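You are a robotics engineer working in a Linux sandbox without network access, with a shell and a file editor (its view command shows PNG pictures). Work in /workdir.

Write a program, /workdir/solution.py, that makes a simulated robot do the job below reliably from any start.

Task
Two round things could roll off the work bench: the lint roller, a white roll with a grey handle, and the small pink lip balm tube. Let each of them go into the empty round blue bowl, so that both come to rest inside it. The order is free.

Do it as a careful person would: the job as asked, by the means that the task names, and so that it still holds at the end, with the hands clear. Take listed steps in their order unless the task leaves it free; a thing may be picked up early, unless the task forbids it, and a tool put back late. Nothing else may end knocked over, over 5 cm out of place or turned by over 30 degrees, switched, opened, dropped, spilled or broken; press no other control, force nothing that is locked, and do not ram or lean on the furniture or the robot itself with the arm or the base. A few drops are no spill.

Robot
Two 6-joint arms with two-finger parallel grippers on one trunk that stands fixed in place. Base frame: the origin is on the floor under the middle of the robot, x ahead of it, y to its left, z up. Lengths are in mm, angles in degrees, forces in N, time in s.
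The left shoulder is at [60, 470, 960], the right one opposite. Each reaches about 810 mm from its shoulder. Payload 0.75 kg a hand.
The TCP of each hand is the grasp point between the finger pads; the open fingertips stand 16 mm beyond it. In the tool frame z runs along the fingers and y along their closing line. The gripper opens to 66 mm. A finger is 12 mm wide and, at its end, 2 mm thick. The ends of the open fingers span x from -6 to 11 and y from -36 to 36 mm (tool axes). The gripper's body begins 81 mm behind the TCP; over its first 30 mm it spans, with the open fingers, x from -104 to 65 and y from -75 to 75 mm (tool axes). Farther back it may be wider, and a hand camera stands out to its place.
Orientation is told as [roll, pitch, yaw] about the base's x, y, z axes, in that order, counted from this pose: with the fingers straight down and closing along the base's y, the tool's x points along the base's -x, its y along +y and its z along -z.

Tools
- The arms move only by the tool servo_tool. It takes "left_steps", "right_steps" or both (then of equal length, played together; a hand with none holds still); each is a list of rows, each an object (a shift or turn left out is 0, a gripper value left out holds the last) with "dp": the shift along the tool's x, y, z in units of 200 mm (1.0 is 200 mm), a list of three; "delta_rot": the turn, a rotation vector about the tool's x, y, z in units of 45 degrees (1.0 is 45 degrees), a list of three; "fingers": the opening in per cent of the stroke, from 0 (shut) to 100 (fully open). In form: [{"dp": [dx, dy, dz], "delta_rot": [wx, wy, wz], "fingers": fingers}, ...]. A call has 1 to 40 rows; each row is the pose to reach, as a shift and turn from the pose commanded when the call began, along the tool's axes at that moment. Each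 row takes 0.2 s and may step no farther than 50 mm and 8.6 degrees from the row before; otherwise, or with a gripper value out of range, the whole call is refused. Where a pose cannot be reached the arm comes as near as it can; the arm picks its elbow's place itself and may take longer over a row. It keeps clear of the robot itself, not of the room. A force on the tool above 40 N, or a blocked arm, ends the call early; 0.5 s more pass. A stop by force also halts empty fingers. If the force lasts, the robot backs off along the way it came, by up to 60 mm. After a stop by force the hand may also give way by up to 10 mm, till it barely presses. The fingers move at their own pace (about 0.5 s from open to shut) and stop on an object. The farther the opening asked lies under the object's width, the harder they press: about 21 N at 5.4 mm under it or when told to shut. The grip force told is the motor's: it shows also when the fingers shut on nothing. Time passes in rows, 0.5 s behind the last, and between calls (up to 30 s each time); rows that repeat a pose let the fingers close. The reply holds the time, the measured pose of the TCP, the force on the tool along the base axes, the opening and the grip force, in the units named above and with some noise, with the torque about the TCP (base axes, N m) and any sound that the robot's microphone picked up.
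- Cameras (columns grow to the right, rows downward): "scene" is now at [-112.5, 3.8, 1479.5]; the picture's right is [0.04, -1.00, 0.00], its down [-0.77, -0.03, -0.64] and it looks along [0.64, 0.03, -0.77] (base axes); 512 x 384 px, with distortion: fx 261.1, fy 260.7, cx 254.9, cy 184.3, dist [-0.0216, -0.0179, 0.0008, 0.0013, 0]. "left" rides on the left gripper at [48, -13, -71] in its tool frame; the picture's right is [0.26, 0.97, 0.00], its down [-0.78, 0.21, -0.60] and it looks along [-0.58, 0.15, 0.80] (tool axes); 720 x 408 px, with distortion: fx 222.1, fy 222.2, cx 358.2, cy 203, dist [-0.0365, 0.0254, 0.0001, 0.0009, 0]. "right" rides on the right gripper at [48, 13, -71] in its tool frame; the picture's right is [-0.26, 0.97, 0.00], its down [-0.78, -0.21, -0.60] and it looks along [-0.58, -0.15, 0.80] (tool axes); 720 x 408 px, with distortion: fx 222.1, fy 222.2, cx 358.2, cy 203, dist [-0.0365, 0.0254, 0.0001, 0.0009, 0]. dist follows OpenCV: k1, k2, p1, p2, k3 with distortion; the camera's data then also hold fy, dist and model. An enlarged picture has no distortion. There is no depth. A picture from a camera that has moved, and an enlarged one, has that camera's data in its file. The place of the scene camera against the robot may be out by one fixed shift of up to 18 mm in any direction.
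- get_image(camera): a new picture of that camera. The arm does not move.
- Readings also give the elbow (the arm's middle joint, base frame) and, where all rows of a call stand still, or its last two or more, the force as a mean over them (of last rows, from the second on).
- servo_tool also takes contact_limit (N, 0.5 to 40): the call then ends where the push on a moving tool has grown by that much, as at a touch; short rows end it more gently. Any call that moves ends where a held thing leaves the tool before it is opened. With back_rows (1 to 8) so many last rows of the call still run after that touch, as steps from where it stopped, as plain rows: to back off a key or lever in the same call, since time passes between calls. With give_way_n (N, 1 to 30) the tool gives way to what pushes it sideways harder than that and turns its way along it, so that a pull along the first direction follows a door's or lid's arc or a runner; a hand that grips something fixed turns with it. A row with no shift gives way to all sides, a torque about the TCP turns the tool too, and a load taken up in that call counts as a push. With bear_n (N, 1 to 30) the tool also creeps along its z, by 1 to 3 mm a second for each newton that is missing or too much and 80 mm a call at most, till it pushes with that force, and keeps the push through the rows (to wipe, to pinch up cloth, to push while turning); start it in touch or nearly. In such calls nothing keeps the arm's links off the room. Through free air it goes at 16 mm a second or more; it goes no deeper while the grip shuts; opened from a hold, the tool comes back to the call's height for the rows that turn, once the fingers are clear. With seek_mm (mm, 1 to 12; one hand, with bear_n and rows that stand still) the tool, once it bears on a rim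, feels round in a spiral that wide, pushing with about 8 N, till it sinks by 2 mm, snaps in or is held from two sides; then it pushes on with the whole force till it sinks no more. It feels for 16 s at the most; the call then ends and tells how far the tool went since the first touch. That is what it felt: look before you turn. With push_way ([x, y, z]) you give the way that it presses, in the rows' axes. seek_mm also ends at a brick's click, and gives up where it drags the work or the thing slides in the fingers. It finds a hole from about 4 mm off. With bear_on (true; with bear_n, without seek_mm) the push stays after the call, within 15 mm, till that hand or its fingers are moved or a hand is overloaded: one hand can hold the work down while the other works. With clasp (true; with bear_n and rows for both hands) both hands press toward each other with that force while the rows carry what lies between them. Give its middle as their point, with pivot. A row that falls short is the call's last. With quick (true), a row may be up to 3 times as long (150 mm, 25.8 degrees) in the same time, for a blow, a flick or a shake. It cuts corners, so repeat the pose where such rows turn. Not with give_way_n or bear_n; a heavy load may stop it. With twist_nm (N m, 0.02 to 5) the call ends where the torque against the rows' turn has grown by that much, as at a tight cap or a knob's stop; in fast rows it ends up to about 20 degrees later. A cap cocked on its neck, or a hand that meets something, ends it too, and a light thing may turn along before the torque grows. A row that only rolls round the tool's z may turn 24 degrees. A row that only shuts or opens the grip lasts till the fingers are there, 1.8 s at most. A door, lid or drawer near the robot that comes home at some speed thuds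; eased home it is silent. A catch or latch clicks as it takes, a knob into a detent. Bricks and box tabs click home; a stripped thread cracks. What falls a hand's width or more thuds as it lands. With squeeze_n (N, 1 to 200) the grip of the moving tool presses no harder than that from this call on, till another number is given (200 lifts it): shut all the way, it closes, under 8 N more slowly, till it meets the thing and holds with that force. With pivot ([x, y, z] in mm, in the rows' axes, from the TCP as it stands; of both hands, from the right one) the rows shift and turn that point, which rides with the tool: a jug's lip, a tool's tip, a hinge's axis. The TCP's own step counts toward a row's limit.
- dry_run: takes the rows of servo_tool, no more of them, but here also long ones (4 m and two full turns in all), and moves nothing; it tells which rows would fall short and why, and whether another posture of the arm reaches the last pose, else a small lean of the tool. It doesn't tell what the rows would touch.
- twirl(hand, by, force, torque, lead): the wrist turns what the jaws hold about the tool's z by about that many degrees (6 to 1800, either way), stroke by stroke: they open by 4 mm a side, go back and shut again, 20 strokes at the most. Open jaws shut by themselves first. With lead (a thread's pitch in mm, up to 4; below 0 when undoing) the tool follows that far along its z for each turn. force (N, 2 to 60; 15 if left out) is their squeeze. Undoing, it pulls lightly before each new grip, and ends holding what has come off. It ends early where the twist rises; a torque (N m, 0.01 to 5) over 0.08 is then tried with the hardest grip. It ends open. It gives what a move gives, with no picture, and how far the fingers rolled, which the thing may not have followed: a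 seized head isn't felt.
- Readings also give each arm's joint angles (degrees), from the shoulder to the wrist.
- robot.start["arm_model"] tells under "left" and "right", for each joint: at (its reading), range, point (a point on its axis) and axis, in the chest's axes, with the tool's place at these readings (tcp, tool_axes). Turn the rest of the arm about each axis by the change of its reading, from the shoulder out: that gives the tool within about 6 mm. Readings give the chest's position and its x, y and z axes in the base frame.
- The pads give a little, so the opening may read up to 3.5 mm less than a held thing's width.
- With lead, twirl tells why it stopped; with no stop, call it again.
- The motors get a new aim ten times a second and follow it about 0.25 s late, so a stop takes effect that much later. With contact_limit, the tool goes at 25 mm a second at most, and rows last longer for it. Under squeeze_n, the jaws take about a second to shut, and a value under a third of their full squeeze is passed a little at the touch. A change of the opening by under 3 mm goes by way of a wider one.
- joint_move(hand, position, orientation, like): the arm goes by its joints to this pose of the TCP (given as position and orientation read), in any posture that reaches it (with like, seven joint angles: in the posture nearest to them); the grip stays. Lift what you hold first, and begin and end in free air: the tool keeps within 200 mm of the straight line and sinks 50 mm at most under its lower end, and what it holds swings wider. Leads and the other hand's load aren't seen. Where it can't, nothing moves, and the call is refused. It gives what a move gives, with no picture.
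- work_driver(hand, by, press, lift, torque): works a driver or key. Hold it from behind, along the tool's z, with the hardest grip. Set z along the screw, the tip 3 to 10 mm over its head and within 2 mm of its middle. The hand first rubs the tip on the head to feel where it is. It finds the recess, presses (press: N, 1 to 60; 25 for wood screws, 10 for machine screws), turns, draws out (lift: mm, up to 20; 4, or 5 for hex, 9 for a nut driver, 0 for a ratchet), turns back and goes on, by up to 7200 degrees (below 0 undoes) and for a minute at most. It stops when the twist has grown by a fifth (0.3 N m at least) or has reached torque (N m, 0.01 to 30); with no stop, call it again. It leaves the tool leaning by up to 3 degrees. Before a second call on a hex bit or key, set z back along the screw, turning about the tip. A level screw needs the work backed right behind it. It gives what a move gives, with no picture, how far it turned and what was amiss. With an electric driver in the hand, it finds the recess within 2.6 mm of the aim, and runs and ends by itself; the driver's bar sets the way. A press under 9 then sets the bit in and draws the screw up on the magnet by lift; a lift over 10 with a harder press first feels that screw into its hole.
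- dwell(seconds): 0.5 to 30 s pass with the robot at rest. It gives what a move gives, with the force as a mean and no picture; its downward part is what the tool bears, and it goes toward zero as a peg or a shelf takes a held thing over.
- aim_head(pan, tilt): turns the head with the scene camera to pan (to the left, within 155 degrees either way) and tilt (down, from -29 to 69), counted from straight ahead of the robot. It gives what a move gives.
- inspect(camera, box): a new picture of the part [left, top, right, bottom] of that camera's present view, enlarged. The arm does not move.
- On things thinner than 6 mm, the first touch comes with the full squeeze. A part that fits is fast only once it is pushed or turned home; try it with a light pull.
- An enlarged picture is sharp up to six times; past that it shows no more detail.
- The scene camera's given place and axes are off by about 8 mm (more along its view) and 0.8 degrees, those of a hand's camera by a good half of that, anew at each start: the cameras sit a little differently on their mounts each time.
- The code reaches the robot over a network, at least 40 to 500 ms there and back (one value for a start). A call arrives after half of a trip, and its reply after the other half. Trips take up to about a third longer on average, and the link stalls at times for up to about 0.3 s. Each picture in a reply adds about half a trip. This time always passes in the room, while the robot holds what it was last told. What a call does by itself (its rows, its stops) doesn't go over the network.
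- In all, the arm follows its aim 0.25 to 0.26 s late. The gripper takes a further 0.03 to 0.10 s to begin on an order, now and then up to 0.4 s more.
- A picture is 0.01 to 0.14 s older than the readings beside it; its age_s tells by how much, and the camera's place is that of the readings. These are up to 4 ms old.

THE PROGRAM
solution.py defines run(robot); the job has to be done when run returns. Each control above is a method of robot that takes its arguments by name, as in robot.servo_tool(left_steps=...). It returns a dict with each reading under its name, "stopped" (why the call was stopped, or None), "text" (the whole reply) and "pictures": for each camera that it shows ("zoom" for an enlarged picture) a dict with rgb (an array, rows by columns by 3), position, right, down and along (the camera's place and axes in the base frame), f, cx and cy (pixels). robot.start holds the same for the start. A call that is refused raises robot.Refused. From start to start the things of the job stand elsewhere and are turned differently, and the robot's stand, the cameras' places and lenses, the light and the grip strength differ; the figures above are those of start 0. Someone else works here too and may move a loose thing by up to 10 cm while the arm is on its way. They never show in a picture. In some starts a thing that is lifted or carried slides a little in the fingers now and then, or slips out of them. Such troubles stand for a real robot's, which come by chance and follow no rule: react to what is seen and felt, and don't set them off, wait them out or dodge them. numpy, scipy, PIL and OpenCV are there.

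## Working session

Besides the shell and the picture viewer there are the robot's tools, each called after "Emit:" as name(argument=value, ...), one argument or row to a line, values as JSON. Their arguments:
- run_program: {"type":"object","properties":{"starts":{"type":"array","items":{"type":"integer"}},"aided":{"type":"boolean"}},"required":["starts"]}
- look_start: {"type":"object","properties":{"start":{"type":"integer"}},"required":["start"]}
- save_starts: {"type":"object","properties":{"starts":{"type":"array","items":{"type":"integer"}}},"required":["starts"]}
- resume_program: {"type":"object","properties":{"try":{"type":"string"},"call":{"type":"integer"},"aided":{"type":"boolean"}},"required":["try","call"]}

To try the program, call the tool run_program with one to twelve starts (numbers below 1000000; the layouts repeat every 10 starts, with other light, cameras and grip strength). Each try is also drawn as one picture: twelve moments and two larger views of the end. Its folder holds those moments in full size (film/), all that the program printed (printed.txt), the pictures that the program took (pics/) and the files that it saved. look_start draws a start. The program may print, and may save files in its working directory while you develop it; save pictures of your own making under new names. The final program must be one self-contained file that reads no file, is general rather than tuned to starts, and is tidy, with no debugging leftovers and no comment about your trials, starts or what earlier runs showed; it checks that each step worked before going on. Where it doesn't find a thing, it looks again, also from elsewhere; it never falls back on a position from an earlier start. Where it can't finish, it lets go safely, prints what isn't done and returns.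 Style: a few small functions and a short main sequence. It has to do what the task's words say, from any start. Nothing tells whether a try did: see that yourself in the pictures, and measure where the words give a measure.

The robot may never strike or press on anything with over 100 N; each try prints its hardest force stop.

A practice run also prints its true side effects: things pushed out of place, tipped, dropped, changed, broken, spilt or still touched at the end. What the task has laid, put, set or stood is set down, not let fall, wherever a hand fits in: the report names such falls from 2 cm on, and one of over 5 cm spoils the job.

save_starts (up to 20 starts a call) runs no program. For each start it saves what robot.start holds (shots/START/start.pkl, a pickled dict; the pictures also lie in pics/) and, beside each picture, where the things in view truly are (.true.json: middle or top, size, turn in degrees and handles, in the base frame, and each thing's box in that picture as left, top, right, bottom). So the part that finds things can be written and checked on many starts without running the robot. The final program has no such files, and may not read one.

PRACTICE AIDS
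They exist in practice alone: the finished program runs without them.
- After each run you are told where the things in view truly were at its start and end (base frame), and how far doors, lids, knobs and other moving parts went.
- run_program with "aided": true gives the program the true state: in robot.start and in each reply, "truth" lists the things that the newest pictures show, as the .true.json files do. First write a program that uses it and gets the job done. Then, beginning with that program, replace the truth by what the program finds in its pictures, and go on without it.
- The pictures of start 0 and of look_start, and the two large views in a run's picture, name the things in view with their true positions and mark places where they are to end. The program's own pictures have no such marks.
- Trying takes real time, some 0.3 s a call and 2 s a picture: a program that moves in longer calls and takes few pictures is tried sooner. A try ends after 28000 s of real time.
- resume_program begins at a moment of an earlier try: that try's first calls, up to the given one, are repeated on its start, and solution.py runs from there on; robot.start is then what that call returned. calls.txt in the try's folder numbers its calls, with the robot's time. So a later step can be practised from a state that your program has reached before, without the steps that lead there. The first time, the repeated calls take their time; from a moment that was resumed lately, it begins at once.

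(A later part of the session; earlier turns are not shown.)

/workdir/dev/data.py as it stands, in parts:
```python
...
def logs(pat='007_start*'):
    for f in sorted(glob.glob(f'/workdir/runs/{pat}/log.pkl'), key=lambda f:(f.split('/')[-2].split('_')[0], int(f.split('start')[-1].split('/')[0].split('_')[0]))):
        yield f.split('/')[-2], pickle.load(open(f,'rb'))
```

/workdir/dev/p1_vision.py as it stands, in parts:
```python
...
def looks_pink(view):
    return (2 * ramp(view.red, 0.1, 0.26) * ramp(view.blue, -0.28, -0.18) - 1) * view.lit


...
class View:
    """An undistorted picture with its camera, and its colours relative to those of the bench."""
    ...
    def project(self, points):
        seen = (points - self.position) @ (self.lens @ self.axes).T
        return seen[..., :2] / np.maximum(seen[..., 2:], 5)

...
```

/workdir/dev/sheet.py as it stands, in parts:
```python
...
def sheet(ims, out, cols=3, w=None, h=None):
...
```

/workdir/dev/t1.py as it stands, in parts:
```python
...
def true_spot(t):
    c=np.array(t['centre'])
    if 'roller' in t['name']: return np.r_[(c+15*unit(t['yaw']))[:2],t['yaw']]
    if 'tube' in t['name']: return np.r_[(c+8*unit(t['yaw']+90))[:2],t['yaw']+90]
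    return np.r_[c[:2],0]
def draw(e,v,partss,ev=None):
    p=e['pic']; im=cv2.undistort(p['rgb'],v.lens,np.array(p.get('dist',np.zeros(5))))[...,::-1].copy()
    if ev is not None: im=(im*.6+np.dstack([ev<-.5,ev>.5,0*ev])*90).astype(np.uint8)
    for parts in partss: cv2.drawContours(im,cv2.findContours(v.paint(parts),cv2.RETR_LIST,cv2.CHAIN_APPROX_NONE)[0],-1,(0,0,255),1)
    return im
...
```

View /workdir/pics/a.png

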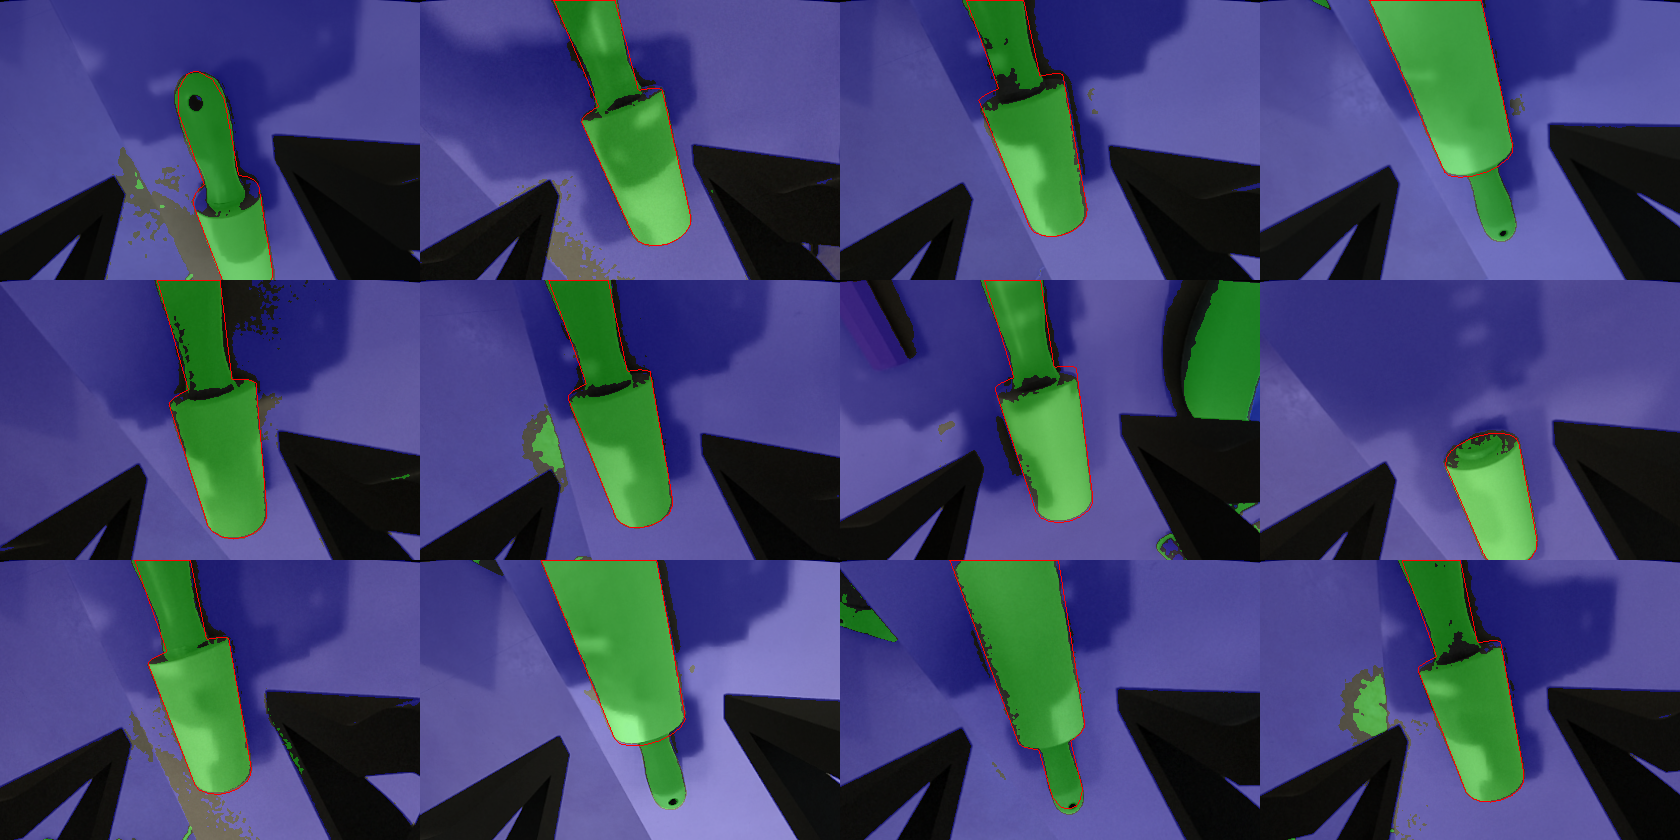

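View /workdir/pics/b.png

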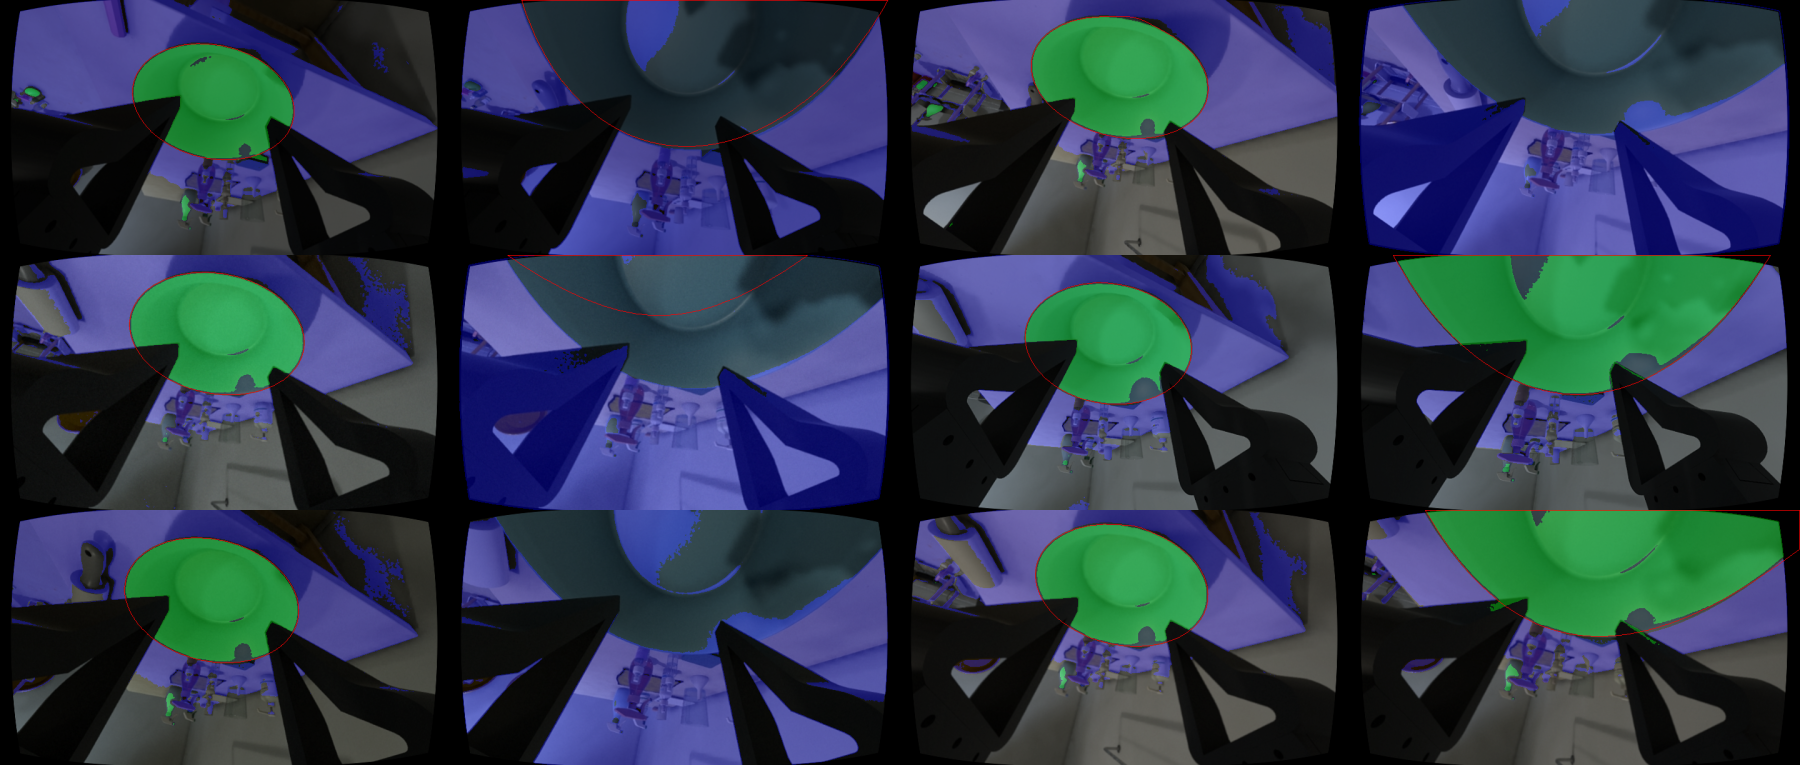

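```bash
cd /workdir; ls; ls dev runs; cat dev/p1_vision.py
```

```text
dev
pics
runs
shots
solution.py
start0
dev:
data.py
geo.py
lib0.py
lib1.py
lib2.py
p1_vision.py
sheet.py
t1.py

runs:
002_start4
003_start0
004_start0
005_start0
005_start6
006_start0
007_start1
007_start11
007_start14
007_start16
007_start2
007_start20
007_start3
007_start4
007_start5
007_start7
007_start8
007_start9
"""Lay the lip balm tube and the lint roller in the blue bowl.

The head camera finds the things; the camera of the working hand then guides the fingers. A thing
that the arm at the bowl cannot take is first set down for it by the other arm.
Lengths are in mm and angles in degrees, in the base frame.
"""
from collections import namedtuple

import cv2
import numpy as np
from scipy.optimize import minimize
from scipy.spatial.transform import Rotation

BENCH = 760.0
RIM, RIM_RADIUS, FOOT_RADIUS = BENCH + 93, 123.0, 82.0
SHOULDER = {"left": np.array([60.0, 470, 960]), "right": np.array([60.0, -470, 960])}
OPEN = 66.0
CELL = 2.5
PLAN = np.stack(np.meshgrid(np.arange(150, 950, CELL), np.arange(-650, 650, CELL)), -1)


class Setback(Exception):
    """A step did not work; the scene has to be looked at anew."""


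# ---------------------------------------------------------------- shapes

def wrap(angle):
    return (angle + 180) % 360 - 180


def unit(angle):
    return np.array([np.cos(np.radians(angle)), np.sin(np.radians(angle)), 0])


def heading(vector):
    return np.degrees(np.arctan2(vector[1], vector[0]))


def ramp(value, low, high):
    return np.clip((value - low) / (high - low), 0, 1)


def rod(*rings):
    """Points of a convex round part that lies along x, from its (x, radius) rings."""
    return np.array([(x, *r * unit(a)[:2]) for x, r in rings for a in range(0, 360, 20)])


def disc(radius, z):
    return np.array([radius * unit(a) + [0, 0, z] for a in range(0, 360, 6)])


def finger_end(side):
    """Points of the end of an open finger, in the tool frame."""
    tip = [(x, side * y, 16) for x in (-0.8, 8.6) for y in (33, 34.4)]
    return np.array(tip + [(x, side * y, -25) for x in (-8.5, 18) for y in (33, 49)])


# Each colour test gives +1 where a pixel looks like the thing, -1 where not, 0 where unsure.
def looks_pink(view):
    return (2 * ramp(view.red, 0.1, 0.26) * ramp(view.blue, -0.28, -0.18) - 1) * view.lit


def looks_colourless(view):
    bluer = ramp(view.blue, 0.04, 0.12) * ramp(view.blue, 0.55, 0.42)
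    return (2 * bluer * ramp(view.red, 0.12, 0.06) - 1) * view.lit


def looks_blue(view):
    return ramp(view.blue, 0.35, 0.55) - ramp(view.blue, 0.14, 0.06) * view.lit


# parts: convex point sets round the point where the thing is gripped; height: that point's z.
Thing = namedtuple("Thing", "name parts height colour")
TUBE = Thing("lip balm tube", [rod((-25, 10), (25, 10))], BENCH + 10, looks_pink)
ROLLER = Thing("lint roller", [rod((-24, 25.5), (76, 25.5)),
                               rod((-24, 12.5), (-88, 14), (-100, 10), (-106, 3))],
               BENCH + 25.5, looks_colourless)
BOWL = Thing("blue bowl", [np.vstack([disc(RIM_RADIUS, 0), disc(FOOT_RADIUS, BENCH - RIM)])],
             RIM, looks_blue)


def placed(thing, spot):
    """The thing's parts at a spot (x, y, yaw) on the bench."""
    turn = np.array([unit(spot[2]), unit(spot[2] + 90), [0, 0, 1]])
    return [part @ turn + [spot[0], spot[1], thing.height] for part in thing.parts]


# ---------------------------------------------------------------- seeing

def fill(shape, outlines):
    mask = np.zeros(shape[:2], np.uint8)
    for points in outlines:
        hull = cv2.convexHull((np.clip(points, -2e4, 2e4) * 16).round().astype(np.int32))
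        cv2.fillConvexPoly(mask, hull, 1, cv2.LINE_8, 4)
    return mask


def best(score, start, steps):
    """The parameters near start with the highest score."""
    start = np.array(start, float)
    for scale in (1, 0.4):
        simplex = np.vstack([start, start + scale * np.diag(steps)])
        start = minimize(lambda x: -score(x), start, method="Nelder-Mead", options=dict(
            initial_simplex=simplex, xatol=0.15, fatol=2, maxfev=300)).x
    return start


class View:
    """An undistorted picture with its camera, and its colours relative to those of the bench."""

    def __init__(self, picture, about):
        self.position = np.array(picture["position"], float)
        self.axes = np.array([picture["right"], picture["down"], picture["along"]])
        self.lens = np.array([[picture["f"], 0, picture["cx"]],
                              [0, picture.get("fy", picture["f"]), picture["cy"]], [0, 0, 1]])
        rgb = cv2.undistort(picture["rgb"], self.lens, np.array(picture.get("dist", np.zeros(5))))
        smooth = cv2.GaussianBlur(rgb.astype(np.float32), (0, 0), 1.0)
        r, g, b = np.log(smooth + 4).transpose(2, 0, 1)
        self.grey, blue, red = smooth.mean(-1), b - (r + g) / 2, r - g
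        near = self.paint([disc(220, BENCH) + [about[0], about[1], 0]]) > 0
        bench = near & (blue < 0.15) if (near & (blue < 0.15)).sum() > 500 else self.grey >= 0
        level = np.percentile(self.grey[bench], 90)
        bench &= self.grey >= 0.4 * level
        self.blue, self.red = blue - np.median(blue[bench]), red - np.median(red[bench])
        self.lit = ramp(self.grey / level, 0.22, 0.32)

    def project(self, points):
        seen = (points - self.position) @ (self.lens @ self.axes).T
        return seen[..., :2] / np.maximum(seen[..., 2:], 5)

    def paint(self, parts):
        return fill(self.grey.shape, [self.project(part) for part in parts])

    def cover(self, evidence, parts):
        return float(np.vdot(evidence, self.paint(parts)))

    def from_above(self, layer, z):
        """A layer of the picture, laid onto the level z of the plan."""
        pixels = self.project(np.dstack([PLAN, np.full(PLAN.shape[:2], z)])).astype(np.float32)
        return cv2.remap(layer.astype(np.float32), pixels, None, cv2.INTER_LINEAR)

    def match(self, evidence, parts):
        """How well an outline stands out, from -1 to 1: like the thing inside, unlike it around."""
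        inside = self.paint(parts)
        width = 3 + 2 * int(np.sqrt(inside.sum()) / 8)
        around = cv2.dilate(inside, np.ones((width, width), np.uint8)) - inside
        mean = [np.vdot(evidence, mask) / (np.vdot(abs(evidence), mask) + 0.1 * mask.sum() + 20)
                for mask in (inside, around)]
        return min(mean[0], 0.2 - mean[1])


def likely_spots(view, thing, evidence, allowed):
    """The places in the allowed part of the plan that look most like the thing."""
    plan, scores = view.from_above(evidence, thing.height), []
    yaws = [0] if thing is BOWL else range(0, 360, 15)
    for yaw in yaws:
        shape = fill((121, 121), [part[:, :2] / CELL + 60 for part in placed(thing, (0, 0, yaw))])
        around = cv2.dilate(shape, np.ones((19, 19))) - cv2.dilate(shape, np.ones((9, 9)))
        scores.append(cv2.filter2D(plan, -1, shape / shape.sum() - 0.6 * around / around.sum()))
    score, which = np.where(allowed, np.max(scores, 0), -9), np.argmax(scores, 0)
    for _ in range(3):
        cell = np.unravel_index(score.argmax(), score.shape)
        yield np.r_[PLAN[cell], yaws[which[cell]]]
        score[within(PLAN[cell], 50)] = -9


def within(centre, radius):
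    return np.linalg.norm(PLAN - centre[:2], axis=-1) < radius


def locate(view, thing, allowed, evidence=None):
    """The spot (x, y, yaw) where the thing's outline fits the picture, or None."""
    evidence = thing.colour(view) if evidence is None else evidence
    found, top = None, 0.35
    for spot in likely_spots(view, thing, evidence, allowed):
        spot = best(lambda s: view.cover(evidence, placed(thing, s)), spot, [8, 8, 8])
        match = view.match(evidence, placed(thing, spot))
        if match > top:
            found, top = spot, match
    locate.top = top
    return found


def mount_shift(views, tcp, axes):
    """How far a hand camera sits off its given place (tool axes), from where it sees the open
    fingers. They are what stays dark in all the views; tcp and axes belong to the last one."""
    view, grey = views[-1], np.max([v.grey for v in views], 0)
    tips = view.project(tcp + np.array([[0, -33, 10], [0, 33, 10]]) @ axes.T)
    window = fill(grey.shape, [disc(55, 0)[:, :2] + tip for tip in tips])
    dark, bright = np.percentile(grey[window > 0], [8, 70])
    evidence = (2 * ramp(grey, 0.45 * bright + 0.55 * dark, 0.25 * bright + 0.75 * dark) - 1) * window
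    return best(lambda s: view.cover(evidence, [tcp + (finger_end(k) - s) @ axes.T for k in (-1, 1)]),
                np.zeros(3), [3, 3, 3])


def fit_bowl(view, tcp, start, evidence):
    """The bowl's middle as seen from a hand, whose true slant and height are fitted with it."""
    def outline(x):
        slant = Rotation.from_rotvec([x[3], x[4], 0], degrees=True).as_matrix()
        return [(part + [0, 0, x[2]] - tcp) @ slant + tcp for part in placed(BOWL, (x[0], x[1], 0))]

    def score(x):
        return view.cover(evidence, outline(x)) - 60 * np.sum((x[2:] / [4, 4, 4]) ** 2)

    x = best(score, np.r_[start[:2], 0, 0, 0], [15, 15, 3, 3, 3])
    return x, view.match(evidence, outline(x)), outline(x)
```

```bash
cd /workdir; cat dev/lib2.py; cat dev/t1.py; cat dev/data.py dev/sheet.py
```

```text
import pickle
import numpy as np
import cv2
from scipy.spatial.transform import Rotation as Rot
np.set_printoptions(suppress=True, precision=1, linewidth=160)
R0 = np.diag([-1.0, 1.0, -1.0])
SH = {"left": np.array([60., 470, 960]), "right": np.array([60., -470, 960])}
LOG = []
import builtins
TXT = open("trace.txt", "w") if __name__ != "lib2" else None
def print(*a): builtins.print(*a, file=TXT, flush=True)
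def wrap(a): return (a + 180) % 360 - 180
def axes(pose): return Rot.from_euler("ZXY", [pose[3], pose[4], -pose[5]], degrees=True).as_matrix() @ R0
def heading(v): return np.degrees(np.arctan2(v[1], v[0]))
def unit(a): return np.array([np.cos(np.radians(a)), np.sin(np.radians(a)), 0])
def reach(hand, pose):
    w = pose[:3] - 200 * axes(pose)[:, 2] - SH[hand]
    return (302 + np.sqrt(300**2 - (47 - w[2])**2) if w[2] < 94 else np.sqrt(606**2 - w[2]**2)) - np.hypot(w[0], w[1])
class Arm:
    def __init__(s, robot, hand):
        s.r, s.h, s.last = robot, hand, robot.start
        s.cmd = np.zeros(6); s.cmd = s.pose()
    def pose(s):
        y, l, t = Rot.from_euler("xyz", s.last[s.h + "_orientation"], degrees=True).as_euler("ZXY", degrees=True)
        return np.r_[s.last[s.h + "_position"], s.cmd[3] + wrap(y - s.cmd[3]), l, -t]
    def gap(s): return s.last[s.h + "_finger_gap"]
    def glide(s, goal, step=25., fingers=None, hold=1, **k):
        d = goal - s.cmd
        n = int(max(1, np.ceil(np.linalg.norm(d[:3]) / step), np.ceil(np.abs(d[3:]).sum() / 7)))
        path = [s.cmd + d * i / n for i in range(1, n + 1)] + [goal] * hold
        for i in range(0, len(path), 22):
            A = axes(s.cmd)
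            rows = [{"dp": (A.T @ (q[:3] - s.cmd[:3]) / 200).tolist(), "delta_rot": (Rot.from_matrix(A.T @ axes(q)).as_rotvec(degrees=True) / 45).tolist()} for q in path[i:i + 22]]
            if fingers is not None: rows[0]["fingers"] = fingers
            s.last = s.r.servo_tool(**{s.h + "_steps": rows}, **k)
            s.cmd = path[i:i + 22][-1].copy()
            print("  ", s.h[0], s.last["time_s"], "at", s.pose(), "lag", (s.pose() - s.cmd), "F", s.last[s.h + "_contact_force"], "gap", s.gap(), s.last["stopped"] or "")
            if s.last["stopped"]: s.cmd = s.pose(); return False
        return True
    def settle(s, goal, tol=2.5, tries=4):
        for _ in range(tries):
            e = goal - s.pose()
            if np.linalg.norm(e[:3]) < tol and np.abs(e[3:]).max() < 1.5: break
            s.glide(s.cmd + e, 15)
    def grip(s, mm): s.glide(s.cmd.copy(), fingers=100 * mm / 66, hold=4)
    def sink(s, z, step=4.):
        while s.pose()[2] > z + 1:
            z0 = s.pose()[2]; d = min(step, max(z0 - z, 2))
            s.glide(s.cmd - [0, 0, d, 0, 0, 0])
            if z0 - s.pose()[2] < 0.35 * d and s.pose()[2] - s.cmd[2] > 8: return True
        return False
    def shot(s, tag, cam=None, box=None):
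        cam = cam or s.h
        rep = s.r.inspect(camera=cam, box=box) if box else s.r.get_image(camera=cam)
        pic = list(rep["pictures"].values())[0]
        T = truth(rep)
        LOG.append(dict(tag=tag, hand=s.h, cam=cam, pic=pic, pose=s.pose(), gap=s.gap(), truth=T, q=s.last[s.h + "_joint angles"]))
        TRUE.update(T)
        print(tag, {k[:4]: (v["centre"], v["yaw"], v["tilt"]) for k, v in T.items() if k in NAMES})
        return pic
NAMES = ROLLER, BOWL, TUBE = "lint roller", "blue wash bowl", "pink lip balm tube"
TRUE = {}
def save(): pickle.dump(LOG, open("log.pkl", "wb"))
def truth(rep):
    t = rep.get("truth", [])
    return {k["name"]: k for k in (t["things"] if isinstance(t, dict) else t)}
import sys,time; sys.path.insert(0,'/workdir/dev')
from p1_vision import *; from sheet import sheet; from data import logs
import lib2
np.set_printoptions(suppress=True, precision=1, linewidth=160)
NM={'lint roller':ROLLER,'pink lip balm tube':TUBE,'blue wash bowl':BOWL}
def true_spot(t):
    c=np.array(t['centre'])
    if 'roller' in t['name']: return np.r_[(c+15*unit(t['yaw']))[:2],t['yaw']]
    if 'tube' in t['name']: return np.r_[(c+8*unit(t['yaw']+90))[:2],t['yaw']+90]
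    return np.r_[c[:2],0]
def draw(e,v,partss,ev=None):
    p=e['pic']; im=cv2.undistort(p['rgb'],v.lens,np.array(p.get('dist',np.zeros(5))))[...,::-1].copy()
    if ev is not None: im=(im*.6+np.dstack([ev<-.5,ev>.5,0*ev])*90).astype(np.uint8)
    for parts in partss: cv2.drawContours(im,cv2.findContours(v.paint(parts),cv2.RETR_LIST,cv2.CHAIN_APPROX_NONE)[0],-1,(0,0,255),1)
    return im
if __name__=='__main__':
  ims=[];ib=[]
  for n,L in logs():
    out=n[4:]+' '; t0=time.time()
    e=[e for e in L if e['tag']=='surveyzoom'][0]; v=View(e['pic'],(550,0))
    allowed=within(SHOULDER['left'],800)|within(SHOULDER['right'],800)
    for nm,th in NM.items():
        s=locate(v,th,allowed); d=None if s is None else s-true_spot(e['truth'][nm])
        if d is not None: d[2]=wrap(d[2]*(2 if th is TUBE else 1))/(2 if th is TUBE else 1)*(th is not BOWL)
        out+=f'{nm[0]}{d} {locate.top:.2f} '
    print(out,round(time.time()-t0,1)); out='      '
    for hand in ('left','right'):
        P=[e for e in L if e['cam']==hand]
        if not P: continue
        V=[View(e['pic'],e['pose']) for e in P[:2]]; sh=mount_shift(V,P[1]['pose'][:3],lib2.axes(P[1]['pose'])); out+=f'|{sh} '
        for e in P:
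            v=View(e['pic'],e['pose']); v.position+=lib2.axes(e['pose'])@sh
            nm=e['tag'].split(' ',1)[-1]
            if nm in NM:
                th=NM[nm]; ts=true_spot(e['truth'][nm]); s=locate(v,th,within(ts,120))
                d=None if s is None else s-ts
                if d is not None: d[2]=wrap(d[2]*(2 if th is TUBE else 1))/(2 if th is TUBE else 1)
                out+=f'{nm[0]}{d}{locate.top:.2f} '
                if th is ROLLER and 'low' in e['tag']: ims.append(draw(e,v,[placed(th,s)] if s is not None else [],th.colour(v))[:280,150:570])
            elif 'blue wash bowl' in e['truth']:
                ts=true_spot(e['truth']['blue wash bowl']); ev=looks_blue(v); x,m,o=fit_bowl(v,e['pose'][:3],ts+15,ev); x[:2]-=ts[:2]
                out+=f'b{x}{m:.2f} '; ib.append(draw(e,v,[o],ev))
    print(' '.join(out.split()).replace('[ ','['))
  sheet(ims,'/workdir/pics/a.png',4); sheet(ib[:12],'/workdir/pics/b.png',4,450)
import pickle, glob
def logs(pat='007_start*'):
    for f in sorted(glob.glob(f'/workdir/runs/{pat}/log.pkl'), key=lambda f:(f.split('/')[-2].split('_')[0], int(f.split('start')[-1].split('/')[0].split('_')[0]))):
        yield f.split('/')[-2], pickle.load(open(f,'rb'))
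import sys, cv2, numpy as np
def sheet(ims, out, cols=3, w=None, h=None):
    ims=[cv2.imread(i) if isinstance(i,str) else i for i in ims]
    if w: ims=[cv2.resize(i,(w,int(i.shape[0]*w/i.shape[1])),interpolation=cv2.INTER_AREA if i.shape[1]>w else cv2.INTER_CUBIC) for i in ims]
    W=max(i.shape[1] for i in ims); H=h or max(i.shape[0] for i in ims)
    rows=(len(ims)+cols-1)//cols
    S=np.zeros((rows*H,cols*W,3),np.uint8)
    for k,i in enumerate(ims):
        i=i[:H]
        S[k//cols*H:k//cols*H+i.shape[0],k%cols*W:k%cols*W+i.shape[1]]=i
    cv2.imwrite(out,S)
if __name__=='__main__':
    sheet(sys.argv[4:],sys.argv[1],int(sys.argv[2]),int(sys.argv[3]) or None)
```

```bash
cd /workdir; cat solution.py | sed -n '1,400p' | tail -n +60; python3 dev/t1.py
```

```text
        return pic
NAMES = ROLLER, BOWL, TUBE = "lint roller", "blue wash bowl", "pink lip balm tube"
TRUE = {}
def save(): pickle.dump(LOG, open("log.pkl", "wb"))
def truth(rep):
    t = rep.get("truth", [])
    return {k["name"]: k for k in (t["things"] if isinstance(t, dict) else t)}
PARK = {"left": np.array([260., 380, 1060, -30, 0, 0]), "right": np.array([260., -380, 1060, 30, 0, 0])}
def pull(hand, q):
    q = q.copy()
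    while reach(hand, q) < 8: q[:3] -= 2 * unit(heading(q[:3] - 200 * axes(q)[:, 2] - SH[hand]))
    return q
def up(p, z): q = p.copy(); q[2] = z; return q
def back(p, d, x=0): q = p.copy(); q[:3] += x * axes(p)[:, 0] - d * axes(p)[:, 2]; return q
def posed(hand, P, yaw, tilt, spare=15):
    rad = heading(P - SH[hand]); yaw = rad + wrap(yaw - rad)
    for lean in sorted(range(-40, 41, 2), key=abs):
        q = np.r_[P, yaw, lean, tilt]
        if min(reach(hand, q), reach(hand, back(q, 60))) > spare: return q
def hover(a, q, name):
    h = pull(a.h, back(q, 130, 30))
    a.glide(pull(a.h, up(h, 960)), 40); a.glide(h); a.shot("high " + name)
    a.glide(back(q, 65)); a.shot("low " + name)
    a.glide(pull(a.h, up(h, 960)), 40)
def run(robot):
    try: job(robot)
    finally: save()
def job(robot):
    arms = {h: Arm(robot, h) for h in SH}; L, R = arms["left"], arms["right"]
    for a in arms.values(): a.glide(PARK[a.h], 45)
    robot.aim_head(pan=0, tilt=48)
    L.shot("survey", "scene"); L.shot("surveyzoom", "scene", [140, 90, 400, 285])
    c = np.array(TRUE[BOWL]["centre"]); rad = heading(c - SH["left"])
    t = next(t for t in range(5, 60) if reach("left", np.r_[c[:2], 900, rad, 0, t]) > 10)
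    hover(L, posed("left", np.array(TRUE[TUBE]["centre"]) + 6 * unit(-45) + [0, 0, 8], -45, t), TUBE)
    q = np.r_[c[:2], 905, rad, 0, t]
    m = up(q, 940); m[:3] -= 110 * unit(rad); L.glide(m, 35); L.shot("before")
    L.glide(q, 20); L.shot("over"); L.glide(m, 35); L.glide(PARK["left"], 45)
    r = TRUE[ROLLER]; yaw = r["yaw"]; P = np.array(r["centre"]) + 15 * unit(yaw) + [0, 0, 4]
    if abs(wrap(yaw + 30)) > 90: yaw -= 180
    q = posed("right", P, yaw, 0)
    if q is None: q = posed("left", P, yaw, 20); R = L
    hover(R, q, ROLLER)
    R.glide(PARK[R.h], 45)
    L.shot("surveyzoom", "scene", [140, 90, 400, 285])
start1 l[11.1 -7.4 -0.2] 0.74 p[1.7 0.  2. ] 0.70 b[6.9 2.5 0. ] 0.90  1.5
|[5.6 -2. -1.1] p[0.6 -0.8 -0.8]0.52 p[-0.8 0.7 -4. ]0.61 b[-6.6 -0.6 -0.4 -1.1 1.5]0.89 b[1.8 14.8 -3.4 3. -1.4]-0.41 |[-4.7 4.1 5. ] l[0.2 1.8 0.1]0.89 l[-1.9 3.6 0.2]0.83
start2 l[ -0.1 -12.4  -1.1] 0.75 p[-0.3 -4.7  1.6] 0.65 b[  6.3 -10.1   0. ] 0.89  1.4
|[5.9 0.5 4.9] pNone0.35 p[6.1 3.3 2.8]0.40 b[-2.4 4.4 -3.3 -1.6 -1.4]0.90 b[-151.6 155.7 0. 0. -0. ]0.00 |[2.3 2.6 -1.7] l[4.1 6.6 3.6]0.87 l[2.2 1.7 4. ]0.88
start3 l[15.2 11.6  1.1] 0.75 p[ 7.5 17.1  2.4] 0.72 b[23.2 22.6  0. ] 0.89  1.7
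|[-0.2 -0.8 1.5] pNone0.35 p[5.4 1.5 3.2]0.40 b[-2.6 4.4 -1.2 0.6 -1.2]0.89 b[-131.8 12.7 -0.6 -0.2 0.8]-0.07 |[0.9 4.8 1.1] l[-11.2 9.1 -0.1]0.86 l[-7.1 5.4 -1. ]0.86
start4 l[ 16.4 -20.3  -0.5] 0.65 p[ 4.1 -9.3  0.2] 0.63 b[  9.9 -10.2  -0. ] 0.89  1.4
|[1.4 3.5 -7.1] p[-10. 10.6 2.3]0.42 p[-5.4 10.4 1. ]0.65 b[-2.2 7.6 -1. 2.3 -3. ]0.88 b[-22.3 13.5 0. 4.8 1.8]0.89 |[-5.5 -2.2 2.4] l[1.8 6.9 3.3]0.88 l[-35.4 40.9 -176.9]0.89
start5 l[14.6 21.7  0.8] 0.65 p[11.7 20.8  2.3] 0.59 b[16.7 18.5  0. ] 0.89  1.6
|[-2.3 3.4 6.5] p[-0.1 -2.5 -2.1]0.47 p[-2.4 0.6 -1.8]0.56 b[-3.4 0.3 -0.4 -0.2 0.5]0.89 b[-212.5 38.6 0. 0. -0. ]0.00 |[5.8 1. -2.7] l[0.3 -1.4 -3.4]0.86 l[1.2 -0.7 -2.5]0.88
start7 l[ 26.6 -16.5   0.8] 0.81 p[ 19.1 -11.3   1.9] 0.70 b[31.8 -8.7  0. ] 0.89  1.0
|[1. 0.6 -1. ] pNone0.35 p[3.2 6.1 0.5]0.38 b[-3. 4.1 -4. -1.6 -1.4]0.89 b[-1.6 28.8 -1. 4.7 -2.2]0.90 |[4.3 1.1 3.9] l[-8.3 -0.2 -0.5]0.87 l[-4.3 -0.7 -0.4]0.88
start8 l[-2.6 -7.2  1.1] 0.81 p[-7.  -5.4  3.8] 0.66 b[-6.  -8.2  0. ] 0.89  1.0
|[6.2 -2.5 5.4] p[10.1 7.1 -0.4]0.47 p[3.2 7. -5.2]0.67 b[-1. 2.7 -3. -3.5 -0.7]0.87 b[-0.7 16. -3. 0.1 -0. ]0.90 |[-0.8 -0.3 -2.7] l[-6.9 -3. -2.9]0.81 l[-2. -2.3 -3.1]0.81
start9 l[ 4.9 -0.8 -0.2] 0.68 p[-5.4 10.   2.2] 0.65 b[ 4.  10.7 -0. ] 0.89  1.3
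|[-0.3 -0.6 -0.6] p[-6.9 7.7 -2.4]0.39 p[1.9 -0.3 -0.1]0.42 b[-5.9 -2.8 -2.5 -2.5 1.1]0.90 b[-181. 134.9 -0. -0. -0. ]0.00 |[-3. -1.2 10.3] l[0.9 0.9 2. ]0.90 l[4.3 0.4 2. ]0.90
start11 l[-17.6   3.8  -0.8] 0.74 p[-14.4   4.1  -1.9] 0.59 b[-15.5   2.   -0. ] 0.88  1.6
|[-2. -3.1 1.4] p[2.5 -2.4 -1.4]0.51 p[0.1 1.1 -3.9]0.66 b[-7. -0.6 -0.2 -1.2 1.5]0.88 b[-188.1 165.6 0. 0. -0. ]0.00 |[-3.2 5.3 -3.9] l[0.5 2.5 -0.1]0.88 l[0.8 0.3 -0.5]0.88
start14 l[ 12.2 -25.2  -0. ] 0.67 p[ -0.  -11.1   0.3] 0.67 b[  8.5 -11.7   0. ] 0.89  1.3
|[-1.5 -1.4 7.2] p[-8.7 10. 3.6]0.38 p[-7. 11.5 1.8]0.65 b[-2.3 9.4 -1.3 2.2 -3.5]0.88 b[-139.8 116.1 0. -0. 0. ]0.00 |[-2.2 -6.3 6.4] l[3.8 6. 3.3]0.89 l[-33.9 40.1 -176.9]0.90
start16 l[12.4 17.4 -0.6] 0.64 p[ 2.  23.5  1.2] 0.66 b[ 8.9 27.4  0. ] 0.89  1.2
|[-2.4 6.5 0.4] p[-3.4 -9.8 -7.2]0.49 p[-0. -12.9 -6.2]0.49 b[-10.2 -10. -0.4 -2.6 3.1]0.89 b[-67.3 54.2 -0.7 2. 0.7]0.35 |[-5.4 2. 1.2] l[6.4 -9.2 -1.2]0.84 l[4. -5.2 -1.1]0.86
start20 l[ 40.1 -24.3  -1. ] 0.75 p[ 31.3 -16.1   0.2] 0.68 b[ 40.1 -15.1   0. ] 0.89  1.3
|[3. -0.5 -3.7] p[-6.5 5.7 -1.1]0.51 p[-3.5 7.1 -1.8]0.74 b[-4. 4.8 -0.5 1.4 -1.7]0.88 b[-9.2 7.1 -1.3 2.6 0.2]0.87 |[-3.9 -4.3 -5.1] l[-2.9 -8.1 0.5]0.87 l[-1.6 -4.7 1. ]0.87
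```

View /workdir/start0/pics/000_scene.png

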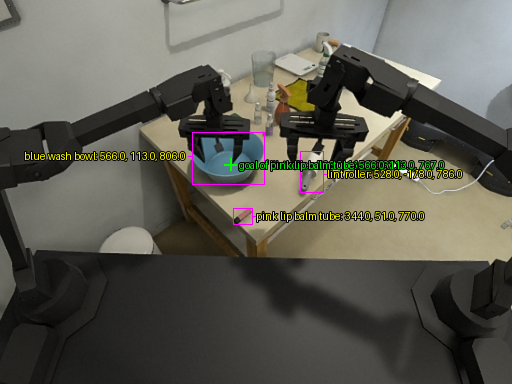

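```bash
cd /workdir; cat > dev/t2.py <<'E'
import sys; sys.path.insert(0,'/workdir/dev')
from t1 import *
ims=[]
for n,L in logs():
    if n.split('start')[1] not in ('2','3','7','9','14','20'): continue
    for e in L:
        if 'tube' in e['tag']:
            v=View(e['pic'],e['pose']); ts=true_spot(e['truth']['pink lip balm tube'])
            c=v.project(np.r_[ts[:2],770]).astype(int); 
            a=draw(e,v,[]); ev=looks_pink(v)
            b=np.dstack([np.clip(v.blue*400+128,0,255)]*3).astype(np.uint8); r=np.dstack([np.clip(v.red*400+128,0,255)]*3).astype(np.uint8)
            E=np.dstack([(ev*127+128)]*3).astype(np.uint8)
            cr=lambda i: cv2.resize(cv2.copyMakeBorder(i,60,60,60,60,0)[c[1]+10:c[1]+110,c[0]+10:c[0]+110],None,fx=2,fy=2,interpolation=cv2.INTER_NEAREST)
            ims+=[cr(a),cr(r),cr(b),cr(E)]
sheet(ims,'/workdir/pics/a.png',8)
E
python3 dev/t2.py
```

```text
(no output)
```

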